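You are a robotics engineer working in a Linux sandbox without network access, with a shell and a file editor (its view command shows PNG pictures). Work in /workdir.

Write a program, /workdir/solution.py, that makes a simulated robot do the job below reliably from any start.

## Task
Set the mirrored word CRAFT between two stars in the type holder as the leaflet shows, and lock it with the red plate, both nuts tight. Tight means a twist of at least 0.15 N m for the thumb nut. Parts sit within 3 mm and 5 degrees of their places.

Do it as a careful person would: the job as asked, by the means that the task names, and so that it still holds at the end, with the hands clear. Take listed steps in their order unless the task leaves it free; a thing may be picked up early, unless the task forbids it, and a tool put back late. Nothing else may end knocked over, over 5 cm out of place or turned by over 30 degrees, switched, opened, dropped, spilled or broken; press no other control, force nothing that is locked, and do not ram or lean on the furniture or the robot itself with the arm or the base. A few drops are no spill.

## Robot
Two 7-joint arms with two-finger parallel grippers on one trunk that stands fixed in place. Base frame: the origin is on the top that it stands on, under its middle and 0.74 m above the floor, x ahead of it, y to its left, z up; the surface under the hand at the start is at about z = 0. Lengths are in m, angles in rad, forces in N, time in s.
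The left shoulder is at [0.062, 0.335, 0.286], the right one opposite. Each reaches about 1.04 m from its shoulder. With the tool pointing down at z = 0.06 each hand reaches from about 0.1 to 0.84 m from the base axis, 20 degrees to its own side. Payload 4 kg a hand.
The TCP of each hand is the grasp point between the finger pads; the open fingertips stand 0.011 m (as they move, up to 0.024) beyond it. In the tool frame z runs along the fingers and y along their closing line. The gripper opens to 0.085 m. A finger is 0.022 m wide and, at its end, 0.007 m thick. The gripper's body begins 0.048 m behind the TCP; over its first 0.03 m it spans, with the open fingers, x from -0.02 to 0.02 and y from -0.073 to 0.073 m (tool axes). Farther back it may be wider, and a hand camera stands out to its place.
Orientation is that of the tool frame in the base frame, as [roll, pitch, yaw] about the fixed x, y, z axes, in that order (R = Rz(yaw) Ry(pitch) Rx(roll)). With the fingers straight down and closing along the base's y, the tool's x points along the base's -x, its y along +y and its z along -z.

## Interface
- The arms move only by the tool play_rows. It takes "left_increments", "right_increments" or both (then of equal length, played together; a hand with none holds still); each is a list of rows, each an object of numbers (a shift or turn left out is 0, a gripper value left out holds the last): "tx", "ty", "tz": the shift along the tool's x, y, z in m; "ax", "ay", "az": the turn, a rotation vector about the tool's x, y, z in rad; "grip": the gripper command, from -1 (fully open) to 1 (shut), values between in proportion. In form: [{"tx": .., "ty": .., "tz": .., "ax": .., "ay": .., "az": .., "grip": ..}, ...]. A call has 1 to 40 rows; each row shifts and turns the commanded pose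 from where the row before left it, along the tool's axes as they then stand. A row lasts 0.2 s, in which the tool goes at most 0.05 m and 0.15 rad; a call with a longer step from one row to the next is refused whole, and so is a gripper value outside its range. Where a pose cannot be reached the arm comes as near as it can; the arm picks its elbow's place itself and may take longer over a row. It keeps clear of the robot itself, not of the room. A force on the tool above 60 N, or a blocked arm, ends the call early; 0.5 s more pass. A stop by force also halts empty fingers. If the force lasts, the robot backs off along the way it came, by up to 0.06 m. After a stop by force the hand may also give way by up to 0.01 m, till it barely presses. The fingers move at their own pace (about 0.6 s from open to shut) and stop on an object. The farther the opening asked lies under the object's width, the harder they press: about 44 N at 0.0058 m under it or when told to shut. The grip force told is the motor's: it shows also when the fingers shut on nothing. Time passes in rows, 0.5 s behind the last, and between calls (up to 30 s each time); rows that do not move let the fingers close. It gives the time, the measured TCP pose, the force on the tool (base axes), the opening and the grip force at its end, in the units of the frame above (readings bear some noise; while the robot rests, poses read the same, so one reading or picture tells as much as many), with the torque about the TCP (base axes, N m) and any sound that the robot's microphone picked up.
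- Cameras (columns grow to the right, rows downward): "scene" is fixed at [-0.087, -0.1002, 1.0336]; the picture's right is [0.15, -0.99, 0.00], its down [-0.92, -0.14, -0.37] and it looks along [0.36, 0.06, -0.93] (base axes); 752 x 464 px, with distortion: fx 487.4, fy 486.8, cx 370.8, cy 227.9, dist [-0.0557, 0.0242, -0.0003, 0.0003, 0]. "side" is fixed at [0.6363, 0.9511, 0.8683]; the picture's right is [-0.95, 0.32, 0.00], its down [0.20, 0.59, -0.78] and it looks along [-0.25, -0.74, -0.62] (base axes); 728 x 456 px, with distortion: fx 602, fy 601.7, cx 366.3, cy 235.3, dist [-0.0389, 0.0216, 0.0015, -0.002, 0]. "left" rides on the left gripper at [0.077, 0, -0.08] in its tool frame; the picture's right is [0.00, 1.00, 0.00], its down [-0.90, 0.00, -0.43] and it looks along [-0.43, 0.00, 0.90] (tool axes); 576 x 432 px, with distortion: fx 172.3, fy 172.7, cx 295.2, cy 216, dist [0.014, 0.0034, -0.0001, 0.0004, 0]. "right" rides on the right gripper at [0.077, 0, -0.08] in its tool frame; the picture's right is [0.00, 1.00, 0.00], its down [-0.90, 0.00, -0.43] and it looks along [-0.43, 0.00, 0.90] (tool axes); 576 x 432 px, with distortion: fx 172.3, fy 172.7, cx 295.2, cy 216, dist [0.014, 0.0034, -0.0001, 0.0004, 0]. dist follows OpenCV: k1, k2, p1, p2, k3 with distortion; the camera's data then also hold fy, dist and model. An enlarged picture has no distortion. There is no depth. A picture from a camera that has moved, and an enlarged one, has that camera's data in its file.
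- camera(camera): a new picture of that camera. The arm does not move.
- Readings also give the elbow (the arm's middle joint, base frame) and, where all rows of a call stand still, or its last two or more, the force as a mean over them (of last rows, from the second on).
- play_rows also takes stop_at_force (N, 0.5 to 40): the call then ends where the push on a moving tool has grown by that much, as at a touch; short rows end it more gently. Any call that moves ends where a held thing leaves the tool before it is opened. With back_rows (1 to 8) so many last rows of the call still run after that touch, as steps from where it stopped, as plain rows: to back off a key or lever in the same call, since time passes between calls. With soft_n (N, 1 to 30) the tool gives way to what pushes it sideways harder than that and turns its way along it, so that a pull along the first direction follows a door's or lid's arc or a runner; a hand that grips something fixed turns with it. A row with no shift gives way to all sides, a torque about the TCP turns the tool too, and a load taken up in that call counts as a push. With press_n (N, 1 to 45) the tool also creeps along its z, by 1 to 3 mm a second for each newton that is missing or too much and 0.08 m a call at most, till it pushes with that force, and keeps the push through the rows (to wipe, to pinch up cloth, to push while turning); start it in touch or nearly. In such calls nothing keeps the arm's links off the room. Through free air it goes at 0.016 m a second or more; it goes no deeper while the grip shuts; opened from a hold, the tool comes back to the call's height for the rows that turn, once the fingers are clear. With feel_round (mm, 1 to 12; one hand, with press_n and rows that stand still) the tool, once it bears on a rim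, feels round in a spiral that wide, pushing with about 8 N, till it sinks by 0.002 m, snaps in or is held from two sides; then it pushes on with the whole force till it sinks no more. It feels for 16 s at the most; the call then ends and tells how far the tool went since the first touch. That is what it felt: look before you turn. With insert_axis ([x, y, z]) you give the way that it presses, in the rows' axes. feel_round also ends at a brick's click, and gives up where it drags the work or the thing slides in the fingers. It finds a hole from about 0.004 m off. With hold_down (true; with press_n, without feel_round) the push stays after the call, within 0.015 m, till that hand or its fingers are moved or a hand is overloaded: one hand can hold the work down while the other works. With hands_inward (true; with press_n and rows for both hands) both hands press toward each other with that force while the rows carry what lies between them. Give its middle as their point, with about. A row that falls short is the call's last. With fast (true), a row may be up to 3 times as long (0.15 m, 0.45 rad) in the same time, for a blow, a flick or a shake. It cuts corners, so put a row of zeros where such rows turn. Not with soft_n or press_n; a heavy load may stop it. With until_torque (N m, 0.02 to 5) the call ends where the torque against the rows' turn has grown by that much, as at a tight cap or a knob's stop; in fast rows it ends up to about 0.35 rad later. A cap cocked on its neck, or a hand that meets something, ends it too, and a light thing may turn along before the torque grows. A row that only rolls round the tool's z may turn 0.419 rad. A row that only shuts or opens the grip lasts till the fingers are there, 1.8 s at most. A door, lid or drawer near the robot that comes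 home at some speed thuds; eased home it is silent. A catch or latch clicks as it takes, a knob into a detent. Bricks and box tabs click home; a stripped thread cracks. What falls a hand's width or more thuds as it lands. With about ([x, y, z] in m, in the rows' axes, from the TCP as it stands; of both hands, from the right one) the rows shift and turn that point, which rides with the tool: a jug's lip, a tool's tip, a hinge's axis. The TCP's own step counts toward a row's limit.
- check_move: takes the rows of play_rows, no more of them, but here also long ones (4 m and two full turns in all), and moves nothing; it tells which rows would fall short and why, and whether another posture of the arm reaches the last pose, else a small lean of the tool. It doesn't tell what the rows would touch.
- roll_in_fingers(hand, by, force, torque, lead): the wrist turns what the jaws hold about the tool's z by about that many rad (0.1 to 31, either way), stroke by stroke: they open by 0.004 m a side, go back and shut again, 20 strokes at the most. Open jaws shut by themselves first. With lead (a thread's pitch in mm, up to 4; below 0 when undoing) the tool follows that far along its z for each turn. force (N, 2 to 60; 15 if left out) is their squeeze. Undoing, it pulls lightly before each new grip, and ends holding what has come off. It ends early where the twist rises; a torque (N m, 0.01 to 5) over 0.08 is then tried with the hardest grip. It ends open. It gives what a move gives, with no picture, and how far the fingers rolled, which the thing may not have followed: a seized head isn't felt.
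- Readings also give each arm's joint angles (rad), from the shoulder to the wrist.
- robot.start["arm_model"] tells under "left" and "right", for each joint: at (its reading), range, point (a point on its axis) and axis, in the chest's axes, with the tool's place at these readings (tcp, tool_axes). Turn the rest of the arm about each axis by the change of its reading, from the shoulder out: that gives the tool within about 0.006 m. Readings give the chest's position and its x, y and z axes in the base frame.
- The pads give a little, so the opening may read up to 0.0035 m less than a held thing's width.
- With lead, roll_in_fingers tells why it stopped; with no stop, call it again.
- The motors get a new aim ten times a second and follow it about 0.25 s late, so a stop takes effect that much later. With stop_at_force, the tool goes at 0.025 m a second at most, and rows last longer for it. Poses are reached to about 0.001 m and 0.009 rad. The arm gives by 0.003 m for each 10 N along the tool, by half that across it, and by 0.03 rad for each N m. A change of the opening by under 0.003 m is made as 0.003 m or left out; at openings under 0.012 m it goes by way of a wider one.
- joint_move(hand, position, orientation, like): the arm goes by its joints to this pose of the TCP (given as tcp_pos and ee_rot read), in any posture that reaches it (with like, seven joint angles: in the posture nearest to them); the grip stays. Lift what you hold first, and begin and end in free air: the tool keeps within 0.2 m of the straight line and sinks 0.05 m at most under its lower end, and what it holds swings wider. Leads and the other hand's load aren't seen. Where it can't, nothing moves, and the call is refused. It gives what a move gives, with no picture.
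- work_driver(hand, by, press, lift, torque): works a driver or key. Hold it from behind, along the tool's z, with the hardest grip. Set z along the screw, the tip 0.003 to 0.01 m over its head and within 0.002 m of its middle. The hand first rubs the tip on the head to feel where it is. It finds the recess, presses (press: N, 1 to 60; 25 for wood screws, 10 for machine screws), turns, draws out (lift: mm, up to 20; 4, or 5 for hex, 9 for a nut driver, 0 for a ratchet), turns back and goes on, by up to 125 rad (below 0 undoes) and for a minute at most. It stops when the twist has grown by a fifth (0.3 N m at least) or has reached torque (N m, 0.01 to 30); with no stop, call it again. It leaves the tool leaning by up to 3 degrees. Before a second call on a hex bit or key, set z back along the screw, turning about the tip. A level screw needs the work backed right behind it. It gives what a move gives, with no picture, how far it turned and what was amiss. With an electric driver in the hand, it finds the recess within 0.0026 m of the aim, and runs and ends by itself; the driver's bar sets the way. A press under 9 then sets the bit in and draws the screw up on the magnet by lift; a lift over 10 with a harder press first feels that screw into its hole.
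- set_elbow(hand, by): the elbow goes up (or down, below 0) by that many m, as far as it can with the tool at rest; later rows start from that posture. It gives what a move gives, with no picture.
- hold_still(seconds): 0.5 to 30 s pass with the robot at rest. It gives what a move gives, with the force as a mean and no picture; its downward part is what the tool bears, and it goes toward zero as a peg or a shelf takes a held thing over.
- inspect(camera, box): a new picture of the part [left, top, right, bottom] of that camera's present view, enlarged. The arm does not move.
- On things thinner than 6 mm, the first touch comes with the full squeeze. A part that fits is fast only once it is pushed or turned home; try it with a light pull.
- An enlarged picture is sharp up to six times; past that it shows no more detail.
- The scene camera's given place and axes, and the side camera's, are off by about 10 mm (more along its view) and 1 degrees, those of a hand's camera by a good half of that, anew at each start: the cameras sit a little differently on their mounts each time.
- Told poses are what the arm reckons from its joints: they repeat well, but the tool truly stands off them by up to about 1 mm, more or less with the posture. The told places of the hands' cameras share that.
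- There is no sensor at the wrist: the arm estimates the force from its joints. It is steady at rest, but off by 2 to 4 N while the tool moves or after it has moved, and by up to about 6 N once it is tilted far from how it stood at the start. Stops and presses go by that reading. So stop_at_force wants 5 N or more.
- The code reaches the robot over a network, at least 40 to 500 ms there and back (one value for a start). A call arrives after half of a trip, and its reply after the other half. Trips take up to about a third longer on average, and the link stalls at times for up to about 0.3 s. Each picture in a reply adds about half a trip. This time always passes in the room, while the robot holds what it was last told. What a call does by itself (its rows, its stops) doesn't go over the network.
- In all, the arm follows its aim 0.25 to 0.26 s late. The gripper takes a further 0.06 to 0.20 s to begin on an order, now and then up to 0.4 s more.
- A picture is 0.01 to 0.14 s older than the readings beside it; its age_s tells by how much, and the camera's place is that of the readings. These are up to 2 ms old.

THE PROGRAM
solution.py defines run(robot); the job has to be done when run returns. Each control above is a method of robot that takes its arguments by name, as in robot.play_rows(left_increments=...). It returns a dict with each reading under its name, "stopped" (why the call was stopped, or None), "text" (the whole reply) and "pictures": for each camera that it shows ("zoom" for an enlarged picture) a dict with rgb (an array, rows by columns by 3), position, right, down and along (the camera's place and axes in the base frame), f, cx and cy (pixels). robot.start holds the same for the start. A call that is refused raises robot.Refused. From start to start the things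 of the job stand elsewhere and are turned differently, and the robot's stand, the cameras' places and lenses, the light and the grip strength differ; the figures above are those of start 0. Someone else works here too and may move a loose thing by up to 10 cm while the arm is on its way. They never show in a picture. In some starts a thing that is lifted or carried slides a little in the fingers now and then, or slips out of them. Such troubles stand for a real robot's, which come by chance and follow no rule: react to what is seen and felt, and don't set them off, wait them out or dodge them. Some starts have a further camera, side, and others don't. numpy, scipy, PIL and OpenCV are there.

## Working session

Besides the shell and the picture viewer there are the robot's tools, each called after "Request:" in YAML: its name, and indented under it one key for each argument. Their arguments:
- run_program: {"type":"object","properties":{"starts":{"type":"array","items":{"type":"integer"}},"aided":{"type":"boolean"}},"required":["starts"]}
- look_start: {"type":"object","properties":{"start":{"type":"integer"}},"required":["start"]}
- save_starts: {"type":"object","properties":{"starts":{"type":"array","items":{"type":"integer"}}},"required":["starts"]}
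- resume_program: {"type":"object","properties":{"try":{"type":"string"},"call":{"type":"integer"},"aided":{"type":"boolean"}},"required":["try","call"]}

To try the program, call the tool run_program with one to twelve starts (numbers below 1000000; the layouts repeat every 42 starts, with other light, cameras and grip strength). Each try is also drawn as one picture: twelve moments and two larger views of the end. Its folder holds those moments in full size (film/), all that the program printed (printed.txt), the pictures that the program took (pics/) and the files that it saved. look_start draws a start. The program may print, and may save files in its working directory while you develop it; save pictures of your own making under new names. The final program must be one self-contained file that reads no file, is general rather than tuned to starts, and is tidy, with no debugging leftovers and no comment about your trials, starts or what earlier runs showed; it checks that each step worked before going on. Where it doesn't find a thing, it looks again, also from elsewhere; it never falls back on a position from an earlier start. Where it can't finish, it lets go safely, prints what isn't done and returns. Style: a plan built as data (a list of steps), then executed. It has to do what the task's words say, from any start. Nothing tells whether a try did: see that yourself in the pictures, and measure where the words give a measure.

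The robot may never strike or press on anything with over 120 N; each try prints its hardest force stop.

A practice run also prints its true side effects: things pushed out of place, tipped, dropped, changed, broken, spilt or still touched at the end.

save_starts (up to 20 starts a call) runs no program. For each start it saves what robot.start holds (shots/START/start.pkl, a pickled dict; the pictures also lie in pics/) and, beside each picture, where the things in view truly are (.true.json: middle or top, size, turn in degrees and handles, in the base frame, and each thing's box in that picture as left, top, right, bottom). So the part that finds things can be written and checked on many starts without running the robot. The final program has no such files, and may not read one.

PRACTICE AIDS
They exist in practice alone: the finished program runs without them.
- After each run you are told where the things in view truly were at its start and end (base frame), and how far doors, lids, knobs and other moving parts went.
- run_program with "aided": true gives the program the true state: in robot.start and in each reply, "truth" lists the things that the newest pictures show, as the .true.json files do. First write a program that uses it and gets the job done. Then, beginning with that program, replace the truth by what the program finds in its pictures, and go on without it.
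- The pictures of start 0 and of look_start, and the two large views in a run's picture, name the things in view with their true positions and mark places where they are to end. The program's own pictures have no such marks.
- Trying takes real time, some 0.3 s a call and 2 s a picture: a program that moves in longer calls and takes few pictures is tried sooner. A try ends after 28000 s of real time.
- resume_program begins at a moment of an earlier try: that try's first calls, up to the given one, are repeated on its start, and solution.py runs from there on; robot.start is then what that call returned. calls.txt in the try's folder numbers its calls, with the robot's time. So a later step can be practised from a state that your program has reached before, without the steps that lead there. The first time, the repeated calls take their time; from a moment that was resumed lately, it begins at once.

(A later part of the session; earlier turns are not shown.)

```bash
cd /workdir/dev; cat p2_arm.py
```

```text
# ---------------------------------------------------------------- moving

DOWN = turn(x=np.pi)
UPPER_ARM, FOREARM, WRIST_TO_TCP = 0.4208, 0.3143, 0.3095
FULL_OPENING = 0.085
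CAMERA = shift(0.077, 0, -0.0814) @ turn(y=np.radians(-25.5)) @ turn(z=np.pi / 2)      # in the tool frame
TRUNK = [cuboid((-48, 48), (-48, 48), (-50, 100), 45), cuboid((-100, 97), (-28, 28), (95, 122)),
         cuboid((-42, 2), (-20, 26), (0, 760), 20), cuboid((-130, 70), (-130, 130), (700, 900))]
TABLE_TOP = cuboid((-2000, 2000), (-2000, 2000), (-100, 0))


class Setback(Exception):
    """Something did not go as planned; the step may be tried afresh."""


def tool_pose(x, y, z, yaw, lean=0.0):
    """The fingers pointing down, the camera's side heading along yaw and raised by lean."""
    return shift(x, y, z) @ turn(z=yaw) @ turn(y=-lean) @ DOWN


def fingertip(opening):
    """How far the fingertips stand beyond the TCP."""
    return np.sqrt(0.0573 ** 2 - (opening / 2 - 0.0054) ** 2) - 0.0331


def rod(start, end, radius):
    along = end - start
    pose = shift(*(start + end) / 2)
    pose[:3, :3] = Rotation.align_vectors([along], [(0, 0, 1)])[0].as_matrix()
    return Solid(pose, np.array([0, 0, np.linalg.norm(along) / 2]), radius)


def gripper_solids(opening):
    """The parts of the gripper that its own camera sees, in the tool frame."""
    inner, tip = opening / 2 / MM, fingertip(opening) / MM
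    solids = [cuboid((-22, 22), (-40, 40), (-85, -55))]
    for side in (-1, 1):
        solids += [cuboid((-12, 12), (side * inner, side * (inner + 16)), (tip - 42, tip + 1)),
                   cuboid((-21, 21), (side * min(inner, 10 + inner / 2), side * (inner + 36)), (-85, tip - 37))]
    return solids


def hand_balls(opening):
    """Balls (x, y, z, radius) that cover fingers, gripper, camera and wrist, in the tool frame."""
    inner, tip = opening / 2 / MM, fingertip(opening) / MM
    balls = [(0, 0, -80, 44), (0, 0, -120, 44), (77, 0, -85, 27), (-45, 0, -95, 24), (55, 0, -135, 40),
             (0, 0, -170, 46), (0, 0, -215, 46), (0, 0, -260, 46), (0, 0, -310, 56)]
    for side in (-1, 1):
        balls += [(x, side * (inner + 4), tip - 4, 4.5) for x in (-7, 0, 7)]
        balls += [(0, side * (inner + 7), tip - 22, 12), (0, side * (inner + 12), tip - 52, 22)]
    return np.array(balls) * MM


def load_balls(solid):
    """Balls that cover a solid, in rows along its length."""
    radius = solid.half.min()
    ranges = [np.linspace(radius - half, half - radius, int(np.ceil(half / 0.012))) for half in solid.half]
    centres = carry(solid.pose, list(product(*ranges)))
    return np.c_[centres, np.full(len(centres), radius)]


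class Arm:
    """One arm with its gripper and camera.

    Ways are planned in postures: the wrist's distance and bearing from the shoulder, the height of
    the TCP, the tool's turn from that bearing, its lean, and the slope of its closing line.
    """

    def __init__(self, cell, side):
        self.cell, self.side = cell, side
        self.outward = 1 if side == "left" else -1
        self.shoulder = np.array([0.06, 0.33 * self.outward, 0.286])
        self.column = rod(self.shoulder * (1, 1, 0), self.shoulder, 0.05)
        self.correction = np.eye(4)     # from the told pose of the camera to its true one
        self.calibrated = False
        self.aim = self.pose            # the commanded pose, which the tool follows in coarse steps
        self.load = None                # the thing in the fingers
        self.hold = None                # its pose in the tool frame
        self.mishaps = []               # poses that it failed to get to

    def reading(self, name):
        return self.cell.readings[f"{self.side}_{name}"]

    @property
    def pose(self):
        pose = shift(*self.reading("tcp_pos"))
        pose[:3, :3] = Rotation.from_euler("xyz", self.reading("ee_rot")).as_matrix()
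        return pose

    @property
    def opening(self):
        return self.reading("grip_width")

    def solids(self, posture=None):
        """The arm as it stands, or would stand in a posture."""
        pose, elbow = self.pose, np.array(self.reading("elbow"))
        if posture is not None:
            (pose,), (elbow,), _ = self.chain(posture[None])
        wrist, palm, eye = carry(pose, [(0, 0, -WRIST_TO_TCP), (0, 0, -0.05), (0.065, 0, -0.1)])
        return [self.column, rod(self.shoulder, elbow, 0.06), rod(elbow, wrist, 0.055), rod(wrist, palm, 0.05),
                rod(palm, eye, 0.045), cuboid((-22, 22), (-75, 75), (-80, 24)).at(pose)]

    # -- reckoning

    def posture(self, pose):
        out = carry(pose, (0, 0, -WRIST_TO_TCP))[:2] - self.shoulder[:2]
        bearing = np.arctan2(out[1], out[0])
        return np.array([np.hypot(*out), bearing, pose[2, 3], wrap(heading(pose @ DOWN) - bearing),
                         np.arctan2(pose[2, 0], -pose[2, 2]), -np.arcsin(pose[2, 1])])

    def chain(self, postures):
        """Tool poses, elbows and wrists for rows of postures, with the elbow up."""
        radius, bearing, height, spin, lean, slope = postures.T
        poses = np.tile(np.eye(4), (len(postures), 1, 1))
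        poses[:, :3, :3] = Rotation.from_euler("ZXY", np.c_[bearing + spin, slope, -lean]).as_matrix() @ DOWN[:3, :3]
        out, up = np.c_[np.cos(bearing), np.sin(bearing), 0 * bearing], np.array([0, 0, 1])
        rise = height - WRIST_TO_TCP * poses[:, 2, 2] - self.shoulder[2]
        wrists = self.shoulder + out * radius[:, None] + up * rise[:, None]
        poses[:, :3, 3] = wrists + WRIST_TO_TCP * poses[:, :3, 2]
        span = np.hypot(radius, rise)
        bend = (UPPER_ARM ** 2 + span ** 2 - FOREARM ** 2) / (2 * UPPER_ARM * span)
        pitch = (np.arctan2(rise, radius) + np.arccos(np.clip(bend, -1, 1)))[:, None]
        return poses, self.shoulder + UPPER_ARM * (out * np.cos(pitch) + up * np.sin(pitch)), wrists

    def pose_at(self, posture):
        return self.chain(np.array([posture]))[0][0]

    def slack(self, postures, solids, balls):
        """For each posture: what is left of the arm's limits, and its distance from each solid."""
        poses, elbows, wrists = self.chain(postures)
        span = np.linalg.norm(wrists - self.shoulder, axis=1)
        forearm = np.einsum("nij,ni->nj", poses[:, :3, :3], wrists - elbows) / FOREARM     # in the tool frame
        roll = wrap(np.arctan2(forearm[:, 1], -forearm[:, 0] + 1e-9) - np.pi + postures[:, 3]) - postures[:, 3]
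        elbow_out = ((elbows - self.shoulder) * (wrists - self.shoulder))[:, :2].sum(1) / postures[:, 0]
        limits = np.c_[span - 0.255, 0.727 - span, forearm[:, 2] + 0.37, (0.98 - forearm[:, 2]) * 0.5,
                       (2.75 - np.abs(roll)) * 0.1, (2.6 - np.abs(postures[:, 1])) * 0.1, elbow_out - 0.06]
        hand = np.einsum("nij,bj->nbi", poses[:, :3, :3], balls[:, :3]) + poses[:, None, :3, 3]
        links = [elbows + share * (end - elbows) for end in (wrists, self.shoulder) for share in (0.15, 0.4, 0.65)]
        centres, radii = np.hstack([hand, np.stack(links, 1)]), np.r_[balls[:, 3], [0.05] * len(links)]
        return limits, np.array([(solid.distance(centres) - radii).min(1) for solid in solids]).T

    def balls(self, opening, load=None, hold=None):
        carried = [load_balls(load.model.solids[0].at(hold))] if load else []
        return np.vstack([hand_balls(opening), *carried])

    def strain(self, poses, obstacles, balls):
        """How awkward the worst of these poses is for the arm; infinite if one is out of the question."""
        solids, berths = zip(*obstacles)
        limits, gaps = self.slack(np.array([self.posture(pose) for pose in poses]), solids, balls)
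        room = (gaps / berths).min()
        failures = sum(any(near(mishap, pose, 0.03, 0.2) for pose in poses) for mishap in self.mishaps)
        if limits.min() < 0 or room < 0.25 or failures > 1:
            return np.inf
        return 2 * max(0, 1 - room) + np.maximum(0, 1 - limits.min(0) / 0.06).sum() + 3 * failures

    def failure(self, goal, what):
        """The setback to raise when a goal is not got to; such poses are shunned from then on."""
        self.mishaps.append(goal)
        return Setback(f"the {self.side} arm {what}")

    def ways(self, goal):
        """Free ways to the goal, the shortest first, each as finely spaced postures."""
        start, end = self.posture(self.pose), self.posture(goal)
        roll = self.reading("joint angles")[6] * self.outward
        start[3] = wrap(start[3] + roll) - roll
        solids, berths = zip(*self.cell.obstacles(self), (TABLE_TOP, 0.02))
        balls = self.balls(self.opening, self.load, self.hold)
        wanted = np.r_[np.zeros(7), berths]
        allowed = np.minimum(wanted, np.hstack(self.slack(np.array([start, end]), solids, balls)).min(0)) - 0.001
        low, high = np.minimum(start, end), np.maximum(start, end)
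        low, high = low - (0.15, 0.4, 0, 0.8, 0.1, 0), high + (0.15, 0.4, 0.3, 0.8, 0.1, 0)
        random = np.random.default_rng(0)
        routes = [np.array([start, *random.uniform(low, high, (stops, 6)), end]) for stops in [0] + [1, 2] * 400]
        lengths = [np.linalg.norm(np.diff(route, axis=0) * (1, 0.5, 2, 0.12, 0.3, 0.3), axis=1) for route in routes]
        for route, legs in sorted(zip(routes, lengths), key=lambda pair: pair[1].sum()):
            way = np.vstack([np.linspace(a, b, int(leg / 0.012) + 2) for a, b, leg in zip(route, route[1:], legs)])
            if (np.hstack(self.slack(way, solids, balls)) >= allowed).all():
                yield way

    # -- moving

    def rows(self, poses):
        """The rows that lead through the poses."""
        steps = (step_between(a, b) for a, b in zip([self.aim, *poses], poses))
        return [dict(zip(("tx", "ty", "tz", "ax", "ay", "az"), map(float, step))) for step in steps]

    def call(self, control, aim=None, **arguments):
        """Use a control of the robot that is to end at the aim, and notice if the load has gone."""
        try:
            reply = getattr(self.cell.robot, control)(**arguments)
        except self.cell.robot.Refused as refusal:
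            raise Setback(f"the robot refused {control}: {refusal}") from refusal
        self.cell.readings.update(reply)
        miss = np.ones(6) if aim is None or reply["stopped"] else step_between(aim, self.pose)
        self.aim = aim @ nudge(0.3 * miss) if (np.abs(miss) < (0.004,) * 3 + (0.03,) * 3).all() else self.pose
        if self.load:
            self.load.pose = self.pose @ self.hold
            if self.opening < 0.003 or "left the tool" in (reply["stopped"] or ""):
                lost, self.load = self.load, None
                self.cell.lose(lost)
                raise Setback(f"the {lost.model.name} slipped out of the fingers")
        return reply

    def play(self, poses, **options):
        """Go through poses that are a row apart; tells whether that was stopped."""
        parts = (poses[k:k + 40] for k in range(0, len(poses), 40))
        return any(self.call("play_rows", part[-1], **{f"{self.side}_increments": self.rows(part)}, **options)["stopped"]
                   for part in parts)

    def paced(self, way, goal):
        """Poses along a way, a row apart."""
        poses = self.chain(way)[0]
        shifts = np.linalg.norm(np.diff(poses[:, :3, 3], axis=0), axis=1)
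        turns = np.linalg.norm(np.diff(np.c_[way[:, 1] + way[:, 3], way[:, 4:]], axis=0), axis=1)
        effort = np.r_[0, np.cumsum(np.maximum(shifts / (0.022 if self.load else 0.045), turns / 0.125) + 1e-6)]
        marks = np.linspace(0, effort[-1], int(effort[-1]) + 2)[1:-1]
        postures = np.array([np.interp(marks, effort, column) for column in way.T]).T
        return [*(self.chain(postures)[0] if len(marks) else []), goal]

    def travel(self, goal):
        """Go to the goal through free air."""
        for way in islice(self.ways(goal), 4):
            poses = self.paced(way, goal)
            sample = poses[::-max(2, len(poses) // 39 + 1)][::-1]
            reply = self.cell.robot.check_move(**{f"{self.side}_increments": self.rows(sample)})
            if "fall short" not in reply["text"]:
                if self.play(poses) or not near(self.pose, goal, 0.01, 0.06):
                    raise self.failure(goal, "did not get where it was sent")
                return
        raise self.failure(goal, "finds no free way")

    def straight(self, goal, pace=0.015, **options):
        """Go to the goal in a straight line, pace m a row; tells whether it was stopped."""
        start, step = self.aim, step_between(self.aim, goal)
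        count = int(max(np.linalg.norm(step[:3]) / pace, np.linalg.norm(step[3:]) / 0.1)) + 1
        stopped = self.play([start @ nudge(step * (k + 1) / count) for k in range(count)], **options)
        if not stopped and not near(self.pose, goal, 0.005, 0.06):
            raise self.failure(goal, "falls short")
        return stopped

    def untwist(self):
        """If the shoulder is turned over, where its first joint soon runs out, bring it to its usual side."""
        if self.reading("joint angles")[1] < 0:
            posture = np.r_[0.4, self.posture(self.pose)[1:3], 0, 0, 0]
            goal = self.pose_at(posture)
            self.call("joint_move", goal, hand=self.side, position=goal[:3, 3].tolist(),
                      orientation=Rotation.from_matrix(goal[:3, :3]).as_euler("xyz").tolist(),
                      like=[-self.outward * float(posture[1]), 0.3, 0, 1.55, 0, 1.3, 0])

    def settle(self, goal, tolerance):
        """Close in on the goal till it is met within the tolerances for the six parts of a step."""
        for _ in range(4):
            if (np.abs(step_between(self.pose, goal)) < tolerance).all():
                return
            self.straight(goal)

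    def grip(self, opening):
        command = float(np.clip(1 - 2 * opening / FULL_OPENING, -1, 1))
        self.call("play_rows", self.aim, **{f"{self.side}_increments": [{"grip": command}]})

    # -- looking

    def look(self, points=None, past_load=True):
        """A view from the hand, enlarged on the points if any are given; None if they are out of its sight."""
        if points is None:
            picture = self.cell.robot.camera(camera=self.side)["pictures"][self.side]
        else:
            lens = View(self.cell.robot.start["pictures"][self.side])
            size = np.array(lens.rgb.shape[1::-1])
            pixels = lens.pixels(points, self.pose @ CAMERA @ self.correction)
            low, high = np.clip(pixels.min(0), 0, size), np.clip(pixels.max(0), 0, size)
            if (high - low).min() < 2:
                return None
            box = np.ceil(size * max(1 / 6, *(high - low) / size))
            corner = np.clip(np.round((low + high - box) / 2), 0, size - box)
            picture = self.cell.robot.inspect(camera=self.side, box=[int(n) for n in (*corner, *corner + box)])
            picture = picture["pictures"]["zoom"]
        view = View(picture, self.correction).without(self.load.solids() if self.load and past_load else [])
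        return view.without(replace(solid, radius=0.001 if self.calibrated else 0.003).at(view.told @ inverse(CAMERA))
                            for solid in gripper_solids(self.opening))
```

```bash
cd /workdir/dev; cat p3_cell.py
```

```text
# ---------------------------------------------------------------- knowing where things are

SURVEY_HEIGHT = 0.32
CALIBRATION_VIEWS = ((0, 0.04, 0, 0.2), (-1.5, 0.04, 0.04, 0.085), (0, 0.077, 0, 0.08), (0, 0, 0, 0.075),
                     (1.5, 0.04, -0.04, 0.085))     # the tool's turn, and the block ahead of, beside and below it
FLAT = (0.003, 0.003, 0.0005, 0.002, 0.002, 0.1)        # how far a fit may move a thing that stands on the table
LEVEL = (0.003, 0.003, 0.0015, 0.002, 0.002, 0.1)       # ... a long one, whose size tells its height
ASKEW = (0.003, 0.003, 0.004, 0.05, 0.05, 0.1)          # ... one that may stand on something else
ROUGHLY = (0.005, 0.005, 0.008, 0.01, 0.01, 0.05)       # ... one seen from afar
UNSURE = (0.01, 0.01, 0.012, 0.015, 0.015, 0.1)         # ... one seen by a camera that is not calibrated
SEATED = (0.003, 0.003, 0, 0, 0, 0.1)                   # ... one that stands in the holder
GRIPPED = (0.002, 0.0003, 0.0001, 0.002, 0.003, 0.01)   # ... one between the fingers
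SLIPPED = (0.003, 0.0003, 0.003, 0.002, 0.05, 0.01)     # ... one that has slid between them
NEEDED = Counter([HOLDER, PLATE, NUT, NUT, *(BLOCKS[glyph] for glyph in WORD)])


@dataclass(eq=False)
class Thing:
    model: Model
    pose: np.ndarray
    seat: np.ndarray = None     # its pose in the holder's frame, once it has been put there
    astray: bool = False        # whether it has to be found anew
    fallen: bool = False        # whether it lies on its side or on something else
    in_sight: bool = False      # whether the last look at the holder showed it in its seat
    tight: bool = False

    def solids(self):
        return [solid.at(self.pose) for solid in self.model.solids]

    def surroundings(self, margin):
        """Corners of a box round a small thing, for aiming a camera."""
        return replace(self.model.solids[0], radius=margin).at(self.pose).corners()


def solids_of(things):
    return [solid for thing in things for solid in thing.solids()]


def distance(pose, solids):
    return min((solid.distance(pose[:3, 3]) for solid in solids), default=np.inf)


def small_places(view):
    """Where there seem to be blocks, nuts or other small things."""
    places = [place for model, least in ((SPOT, 0.4), (NUT, 0.5))
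              for place in spots(view, model, upright(view.pose, 0), 0.6, least)]
    return [place for place in places if view.shows(raised(place, 0.015)[:3, 3]).all()]


def has_colour(view, thing):
    """Whether the view shows the thing's colour at its place."""
    inside = view.without(thing.solids()).clear < view.clear
    return thing.model.tint is not None and (view.tinted(thing.model)[inside] > 0).mean() > 0.15


def gold_overlap(view, model, pose):
    """How far the gold on and round a block's face coincides with its glyph (at most 1)."""
    x, y = np.meshgrid(np.arange(-14, 14.1, 0.5), np.arange(-11, 11.1, 0.5))
    face = carry(pose, np.dstack([x, y, np.full_like(x, GLYPH_TOP)]) * MM)
    tone, seen = view.read(tones(view.rgb, GILT[2]), view.pixels(face))
    lines = [np.int32(np.round(np.add(line, (14, 11)) * 2)) for line in GLYPHS[model.name]]
    glyph = cv2.fillPoly(np.zeros(x.shape, np.uint8), lines, 1) > 0
    gold = tone > np.median(tone[glyph]) - 0.25
    return (gold & glyph & seen).sum() / max(((gold | glyph) & seen).sum(), 1)


def identify(view, place, reach, spread):
    """(merit, thing) for each kind of small thing that the view may show within reach of the place."""
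    for model in SMALL[1:]:
        score, pose = search(view, model, upright(place, 0), reach, 0.001)
        if score < 0.6:
            continue
        if model is BLOCKS["*"]:
            corners = np.vstack([replace(solid, radius=-0.0015).corners() for solid in model.solids])
            pose = min(turned(pose, 2 * np.pi, 2 * np.pi / 5), key=lambda pose: view.paleness(carry(pose, corners)))
        pose, support, _ = fit([view], model.edges, pose, freedom(model, spread), 0.005 if model is NUT else 0.002)
        if score + support > 1.3:
            overlap = 0.8 if model is NUT else gold_overlap(view, model, pose)
            yield score + support + 3 * overlap, Thing(model, upright(pose, 0))


def settled(pose):
    """The pose, laid flat on the table if it is all but that."""
    return upright(pose, 0) if pose[2, 3] < 0.003 and tilt(pose) < 0.08 else pose


def freedom(model, spread):
    """The spread for a fit, with no turn about z for a round thing."""
    return np.multiply(spread, (1, 1, 1, 1, 1, model.repeat > 0))


def face_edges(model):
    """The edges that still show when a block has neighbours."""
    return model.edges[model.edges[:, 13] == 0]


class Cell:
    """The robot and what it knows of the things round it."""

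    def __init__(self, robot):
        self.robot = robot
        self.readings = dict(robot.start)
        self.arms = [Arm(self, "left"), Arm(self, "right")]
        self.active = None
        self.things = []
        self.lost = {}          # for each kind of thing that has gone missing, where it was last
        self.fresh = False      # whether it has looked round since the last setback

    def all(self, model):
        return [thing for thing in self.things if thing.model is model and not thing.astray]

    def one(self, model):
        return next(iter(self.all(model)), None)

    def loose(self, model):
        return [thing for thing in self.all(model) if thing.seat is None]

    def seated(self):
        return [thing for thing in self.things if thing.seat is not None]

    def missing(self):
        return [model for model, count in NEEDED.items() if len(self.all(model)) < count]

    def shift_away(self, thing):
        """Have the thing moved to a clear spot; blocks that were set after it have to come out, too."""
        later = [other for other in self.seated() if thing.seat is not None and thing.model.name in BLOCKS
                 and other.seat[0, 3] > thing.seat[0, 3] and other.model.name in BLOCKS]
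        for other in (thing, *later):
            other.seat, other.fallen = None, True

    def lose(self, thing):
        """Give up the thing's place as unknown."""
        self.shift_away(thing)
        self.things.remove(thing)
        self.lost[thing.model] = thing.pose

    def other(self, arm):
        return self.arms[arm is self.arms[0]]

    def fixtures(self, arm):
        """What stays where it is, each solid with the berth that it is to be given."""
        fixed = [(solid, 0.025) for solid in (*TRUNK, arm.column)]
        for leaflet in self.all(LEAFLET):
            fixed += [(solid, 0.03) for solid in leaflet.solids()] + [(WALL.at(leaflet.pose), 0.05)]
        return fixed

    def obstacles(self, arm, ignore=(), other_parked=False):
        other = self.other(arm)
        things = [thing for thing in self.things if thing not in (arm.load, *ignore) and thing.model is not LEAFLET]
        return (self.fixtures(arm) + [(solid, 0.008) for solid in solids_of(things)]
                + [(solid, 0.05) for solid in other.solids(self.parking(other) if other_parked else None)])

    def parking(self, arm):
        """A posture out of the other arm's way and well clear of the wall."""
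        postures = np.array([(radius, bearing * arm.outward, height, 0, 0, 0) for bearing in (0.9, 0.6, 0.3, 0, -0.3)
                             for radius, height in ((0.36, 0.2), (0.41, 0.33), (0.3, 0.13))])
        solids, berths = zip(*self.fixtures(arm))
        room = (arm.slack(postures, solids, hand_balls(FULL_OPENING))[1] / berths).min(1)
        return postures[np.argmax(np.minimum(room, 1.5))]

    def is_parked(self, arm):
        return near(arm.pose, arm.pose_at(self.parking(arm)), 0.02, 0.06)

    def park(self, arm):
        if not self.is_parked(arm):
            arm.travel(arm.pose_at(self.parking(arm)))

    def use(self, arm):
        """Make room for the arm, and have its camera ready for measuring."""
        self.park(self.other(arm))
        self.active = arm
        if not arm.calibrated:
            self.calibrate(arm)

    # -- finding

    def drop_spots(self, thing):
        """Forget the spots that have turned out to be this thing."""
        self.things = [other for other in self.things
                       if other.model is not SPOT or distance(raised(other.pose, 0.01), thing.solids()) > 0.015]

    def note(self, model, pose):
        """Record where one of the large things is; what is seated in the holder goes with it."""
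        large = Thing(model, pose)
        self.drop_spots(large)
        self.things = [thing for thing in self.things if thing.model is not model] + [large]
        for thing in self.seated() if model is HOLDER else ():
            thing.pose = pose @ thing.seat

    def holder_look(self):
        """The holder's model with what is seated in it painted on; plate and glyphs stand in for covered edges."""
        seated = sorted(self.seated(), key=lambda thing: thing.model is not PLATE)
        layers = [([carry(thing.seat, np.c_[line, np.zeros(len(line))] * MM)[:, :2] / MM for line in lines], colour)
                  for thing in seated for lines, colour in thing.model.paint]
        look = replace(HOLDER, paint=HOLDER.paint + layers, window=(60, 30 if layers else HOLDER_TOP, 384, 84))
        if seated and seated[0].model is PLATE:
            flanks = HOLDER.edges[np.abs(HOLDER.edges[:, 1]) > 0.027]
            outline = PLATE.edges[(np.abs(PLATE.edges[:, :2]) > (0.1, 0.02)).any(1)]
            glyphs = [moved(face_edges(thing.model), thing.seat) for thing in seated if thing.model.name in BLOCKS]
            look.edges = np.vstack([flanks, moved(outline, seated[0].seat), *glyphs])
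        return look

    def all_views(self):
        """A new view from each camera, with the hands left out."""
        for name in sorted({"scene", "side"} & set(self.robot.start["pictures"])):
            view = View(self.robot.camera(camera=name)["pictures"][name])
            yield view.without(solid for arm in self.arms for solid in arm.solids()[3:])
        for arm in self.arms:
            yield arm.look().without(self.other(arm).solids())

    def find_leaflet(self, view):
        """Seek the leaflet, which stands ahead of the robot or to one side and faces the work."""
        stands = [turn(z=angle) @ shift(y=distance) for angle in np.radians(np.arange(-200, 21, 10))
                  for distance in np.arange(0.25, 0.8, 0.1)]
        score, pose = best_match(view, LEAFLET, stands, np.array([0.75, 0.12]), 0.008)
        for _ in range(2):
            score, pose = best_match(view, LEAFLET, turned(pose, 0.21, 0.03), 0.03, 0.004)
        return score, pose

    def in_work_area(self, points):
        in_reach = [np.linalg.norm(points[..., :2] - arm.shoulder[:2], axis=-1) < 1.02 for arm in self.arms]
        before_wall = [WALL.at(leaflet.pose).distance(points) > 0.04 for leaflet in self.all(LEAFLET)]
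        return np.all([in_reach[0] | in_reach[1], points[..., 0] > -0.08, *before_wall], axis=0)

    def find_large(self, arm, view, model, height):
        """Seek the holder or the plate in a wide view, and make sure of it in an enlarged one."""
        for _ in range(2):
            score, pose = search(view, model, upright(view.pose, height), 0.55, 0.005)
            whole = [replace(solid, radius=0.02).at(pose) for solid in model.solids]
            close = arm.look(np.vstack([solid.corners() for solid in whole])) if score > 0.55 else None
            if close is None:
                return None
            score, pose = search(close, model, pose, 0.02, 0.003, span=0.3)
            pose, support, _ = fit([close], model.edges, pose, ROUGHLY, 0.006)
            if score > 0.6 and support > 0.55:
                return upright(pose, height)
            view = view.without(whole)

    def table_view(self, arm):
        """A wide view from the hand, cut down to the table; the leaflet's place is improved from it."""
        view = arm.look().without(TRUNK[:3] + [arm.column] + self.other(arm).solids())
        score, pose = self.find_leaflet(view)
        if score > (0.6 if self.all(LEAFLET) else 0.42):
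            self.note(LEAFLET, pose)
        return view.without(solids_of(self.all(LEAFLET))).within(self.in_work_area)

    def scan(self, arm):
        """Take in all that the arm's camera sees from where it is."""
        view = self.table_view(arm)
        for model, height in ((PLATE, REST_TOP * MM), (HOLDER, 0)):
            if not self.all(model):
                pose = self.find_large(arm, view, self.holder_look() if model is HOLDER else model, height)
                if pose is not None:
                    self.note(model, pose)
            view = view.without(solids_of(self.loose(model)))
        if self.all(PLATE) and not self.all(REST):
            self.note(REST, upright(self.one(PLATE).pose, 0))
        if self.seated() and not self.all(HOLDER):
            return
        view = view.without(solids_of(self.all(REST) + self.seated()))
        for thing in [thing for model in SMALL for thing in self.loose(model) if thing is not arm.load]:
            if view.shows(thing.surroundings(0.01)).all() and not has_colour(view, thing):
                self.lose(thing)
        for place in small_places(view.without(solids_of(thing for thing in self.things if thing.fallen))):
            if distance(place, solids_of(self.things)) > 0.01:
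                self.add(self.recognise(arm, place))

    def add(self, thing):
        """Record a small thing that has been recognised, unless its place is taken by a known one."""
        if thing.model is not SPOT:
            self.drop_spots(thing)
        if distance(thing.pose, solids_of(self.things)) > (0.03 if thing.model is SPOT else 0.004):
            self.things.append(thing)

    def recognise(self, arm, place, reach=0.026, expected=None):
        """The small thing that stands about there, other than known neighbours; a mere spot if it is of no known kind."""
        spot = Thing(SPOT, upright(place, 0))
        view = arm.look(spot.surroundings(0.015))
        tops = [cuboid((-7, 7), (-8, 8), [thing.model.window[1]] * 2).at(thing.pose)
                for model in SMALL[1:] for thing in self.all(model) if thing not in (expected, arm.load)]
        options = identify(view.without(tops), place, reach, FLAT if arm.calibrated else UNSURE) if view else ()
        return max(options, key=first, default=(0, spot))[1]

    def can_look_from(self, arm, pose):
        return arm.strain([pose], self.obstacles(arm, other_parked=True), hand_balls(FULL_OPENING)) < np.inf

    def viewpoints(self, arms):
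        """Arms and poses from which, taken together, the whole table is seen."""
        for x, y, spin in ((0.44, 0.17, 1.6), (0.58, 0.1, 1.6), (0.3, 0, 0), (0.42, 0.02, -1.4), (0.47, 0.36, 0)):
            for arm in arms:
                pose = tool_pose(x, y * arm.outward, SURVEY_HEIGHT, spin * arm.outward)
                if self.can_look_from(arm, pose):
                    yield arm, pose

    def views_round(self, place, height):
        """An arm, and poses from which its camera sees a place from all round and, at the last, from above."""
        choices = []
        for arm in self.arms:
            obstacles, balls = self.obstacles(arm, other_parked=True), hand_balls(0.04)
            poses = []
            for angle, radius in [(k * np.pi / 3, 0.14) for k in range(6)] + [(0, 0)]:
                eye = shift(*place[:2, 3], height) @ turn(z=angle) @ shift(radius)
                tools = [eye @ turn(z=spin) @ shift(-CAMERA[0, 3]) @ DOWN for spin in (-1.9, -1.35, -0.8, 0.8, 1.35, 1.9)]
                cost, tool = min(((arm.strain([tool], obstacles, balls) + abs(arm.posture(tool)[3]), tool)
                                  for tool in tools), key=first)
                poses += [tool] if cost < np.inf else []
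            choices.append((len(poses) + 2.5 * (arm is self.active), arm, poses))
        return max(choices, key=first)[1:]

    def survey(self, enough, viewpoints):
        """Look round with the hands, from one place after another; tells whether enough became known."""
        for arm, pose in viewpoints:
            self.use(arm)
            arm.travel(pose)
            self.scan(arm)
            if enough():
                return True
        return False

    def lookalikes(self, model, margin):
        """The known things that have the model's colour."""
        return [replace(solid, radius=margin) for thing in self.things if thing.model.tint is model.tint
                for solid in thing.solids()]

    def seek(self, model):
        """Find a thing that has been dropped or moved by its colour, first near where it was last."""
        last, tried = self.lost[model], []
        arm, poses = self.views_round(last, 0.2)
        for arm, pose in chain(((arm, pose) for pose in poses[::-2]), self.viewpoints(self.arms)):
            self.use(arm)
            arm.travel(pose)
            places = patches(self.table_view(arm), model, self.lookalikes(model, 0.003))
            for place in sorted(places, key=lambda place: apart(place, last))[:3]:
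                if all(apart(place, other) > 0.02 for other in tried):
                    tried.append(place)
                    self.size_up(model, place)
                    if model not in self.missing():
                        return
        raise Setback(f"the {model.name} cannot be found")

    def size_up(self, model, place):
        """Go round what has the model's colour at that place and record it, however it lies."""
        arm, poses = self.views_round(place, 0.2 if model is PLATE else 0.125)
        self.use(arm)
        box, views = Solid(raised(place, 0.02), np.array([model.radius()] * 2 + [0]), 0.025).corners(), []
        for pose in poses:
            arm.travel(pose)
            view = arm.look(box)
            views += [view.without(TRUNK[:3] + [arm.column] + solids_of(self.all(LEAFLET)))] if view else []
        solids = [solid.at(thing.pose) for thing in self.things if thing.model not in (SPOT, LEAFLET)
                  for solid in thing.model.shape()]
        solids = [TABLE_TOP] + [solid for solid in solids if distance(place, [solid]) < model.radius() + 0.08]
        pose, merit = fit_silhouette(views, model, place, self.lookalikes(model, 0.001), solids) if views else (place, 0)
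        up = self.lost[model][:3, 2] if model is NUT else (0, 0, 1)
        if model.name not in BLOCKS and pose[:3, 2] @ up < 0:       # their outline is the same either way up
            pose = model.turned_over(pose)
        thing = Thing(model, settled(pose), fallen=model is not PLATE or tilt(pose) > 0.2)
        if model is not PLATE and pose[2, 3] < 0.003 and tilt(pose) < 0.15:
            standing = self.recognise(arm, pose, 0.008)
            thing = thing if standing.model is SPOT else standing
        if merit > 0.55 or (thing.model is not PLATE and not thing.fallen):
            self.drop_spots(thing)
            self.things.append(thing)

    # -- measuring

    def calibration_poses(self, arm, place):
        """(strain, pose) for views of a place from high and low, and from several sides."""
        obstacles, balls = self.obstacles(arm, other_parked=True), hand_balls(FULL_OPENING)
        facing = shift(*place[:3, 3]) @ turn(z=arm.posture(place @ DOWN)[1])
        for spin, ahead, aside, z in CALIBRATION_VIEWS:
            poses = {extra: facing @ turn(z=spin + extra) @ shift(-ahead, aside, z) @ DOWN
                     for extra in (0, -0.6, 0.6, -1.2, 1.2)}
            yield min(((arm.strain([pose], obstacles, balls) + abs(extra), pose) for extra, pose in poses.items()),
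                      key=first)

    def calibration_block(self, arm):
        """A block that the arm can look at from all sides: one that is known, or else one that it finds."""
        def by_ease(things):
            costs = [sum(map(first, self.calibration_poses(arm, thing.pose))) + apart(thing.pose, arm.pose)
                     for thing in things]
            return [things[k] for k in np.argsort(costs) if costs[k] < np.inf]

        for thing in by_ease([thing for thing in self.things if thing.model.name in BLOCKS and not thing.fallen]):
            return thing
        for _, pose in self.viewpoints([arm]):
            arm.travel(pose)
            for spot in by_ease([Thing(SPOT, place) for place in small_places(self.table_view(arm))]):
                thing = self.recognise(arm, spot.pose)
                if thing.model.name in BLOCKS:
                    return thing
        raise Setback(f"the {arm.side} hand finds no block to calibrate its camera on")

    def calibrate(self, arm):
        """Find how the camera truly sits on the hand, from several views of one block."""
        thing, marks, step = self.calibration_block(arm), [], np.zeros(9)

        def block(step):
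            return thing.pose @ nudge([*step[6:8], 0, 0, 0, step[8]])

        def misses(step):
            return [m.misses(block(step), m.view.told @ nudge(step[:6])) for m in marks]

        for k in range(len(CALIBRATION_VIEWS)):
            arm.travel(list(self.calibration_poses(arm, block(step)))[k][1])
            view = arm.look(Thing(thing.model, block(step)).surroundings(0.015))
            score, guess = search(view, thing.model, block(step), 0.025, 0.001, span=0.6)
            _, support, seen = fit([view], face_edges(thing.model), guess, UNSURE)
            if score < 0.5 or support < 0.6:
                if thing in self.loose(thing.model):
                    self.lose(thing)
                raise Setback(f"block {thing.model.name} is no longer where it was")
            marks += seen
            for tolerance in (0.01, 0.001, 0.0002):
                step = least_misses(lambda change: np.concatenate(misses(change)),
                                    np.array([0.008] * 3 + [0.012] * 3 + [0.02, 0.02, 0.1]), tolerance, step)
            arm.correction = nudge(step[:6])
        if agreement(marks, misses(step)) < 0.75:
            raise Setback("the views for calibrating the camera do not agree")
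        arm.calibrated = True

    def close_ups(self, arm, pose, stretches, past_load=True):
        """Enlarged views of stretches (mm) along the holder or the plate."""
        boxes = (cuboid(stretch, (-32, 32), (0, 12)).at(pose).corners() for stretch in stretches)
        return [view for view in (arm.look(box, past_load) for box in boxes) if view is not None]

    def measure_plate(self, arm):
        """Measure the plate where it lies loose."""
        plate = self.one(PLATE)
        score, pose = search(arm.look(), PLATE, plate.pose, 0.03, 0.002, span=0.6)
        views = self.close_ups(arm, pose, ((-125, -20), (20, 125))) if score > 0.6 else []
        fits = [fit(views, PLATE.edges, pose, ASKEW, 0.005)] if views else []
        if not fits or fits[0][1] < 0.5:
            self.lose(plate)
            raise Setback("the plate is no longer where it was")
        plate.pose = settled(fits[0][0])

    def measure_holder(self, arm):
        """Measure the holder and all that is seated in it; tells whether it was about where it was thought to be."""
        holder = self.one(HOLDER)
        views = self.close_ups(arm, raised(holder.pose, HOLDER_TOP * MM), ((-126, -45), (-40, 40), (45, 126)))
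        edges, fits = self.holder_look().edges, [(0, 0, None, None)]
        standing = [thing for thing in self.seated() if thing.model is not PLATE]
        covering = [thing for thing in standing if thing.model is NUT or self.loose(PLATE) == self.all(PLATE)]
        for along, span in ((0, 0.0015), (0, 0.005), (-0.006, 0.005), (0.006, 0.005)) if views else ():
            start = holder.pose @ shift(along)
            covered = [solid.at(start @ thing.seat) for thing in covering for solid in thing.model.solids]
            pose, support, _ = fit([view.without(covered) for view in views], edges, start, LEVEL, span)
            seats = [self.fit_seated(thing, upright(pose, 0), views) for thing in standing]
            fits.append((support + max(map(first, seats), default=support), support, upright(pose, 0), seats))
            if fits[-1][0] > 1.5:
                break
        _, support, pose, seats = max(fits, key=first)
        if support < 0.45:
            holder.astray = True
            return False
        for thing, (support, seat, _) in zip(standing, seats):
            thing.in_sight = support > (0.35 if thing.model is NUT else 0.5)
            thing.seat = seat if thing.in_sight else thing.seat
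        self.note(HOLDER, pose)
        for thing, (_, _, exposed) in zip(standing, seats):
            if exposed and not thing.in_sight and thing.model is not NUT and thing in covering:
                self.lose(thing)
                raise Setback(f"block {thing.model.name} has left its place in the holder")
        return True

    def fit_seated(self, thing, holder, views):
        """How well a seated thing shows in the holder at that pose, its seat as seen, and whether it is in plain view."""
        covered = [solid.at(holder @ nut.seat) for nut in self.seated() if nut.model is NUT and nut is not thing
                   for solid in nut.model.solids]
        views = [view.without(covered) for view in views]
        edges = face_edges(thing.model)
        pose, support, marks = fit(views, edges, holder @ thing.seat, freedom(thing.model, SEATED))
        return support, inverse(holder) @ pose, sum(len(m.sought) for m in marks) > 0.4 * len(edges)

    def measure_load(self, arm):
        """Measure how the load sits between the fingers."""
        load = arm.load
        if load.model is PLATE:
            views, guess = self.close_ups(arm, load.pose, ((-125, -20), (20, 125)), past_load=False), load.pose
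        else:
            views = [arm.look(load.surroundings(0.006), past_load=False)]
            guess = search(views[0], load.model, load.pose, 0.008, 0.001, span=0.01)[1]
        fits = []
        for start, spread, span in ((load.pose, GRIPPED, 0.0012), (load.pose, SLIPPED, 0.003), (guess, SLIPPED, 0.005)):
            fits.append(fit(views, load.model.edges, start, freedom(load.model, spread), span)[:2])
            if fits[-1][1] > 0.75:
                break
        pose, support = max(fits, key=lambda f: f[1])
        if support < 0.5:
            raise Setback(f"the {load.model.name} cannot be made out in the fingers")
        load.pose, arm.hold = pose, inverse(arm.pose) @ pose
```

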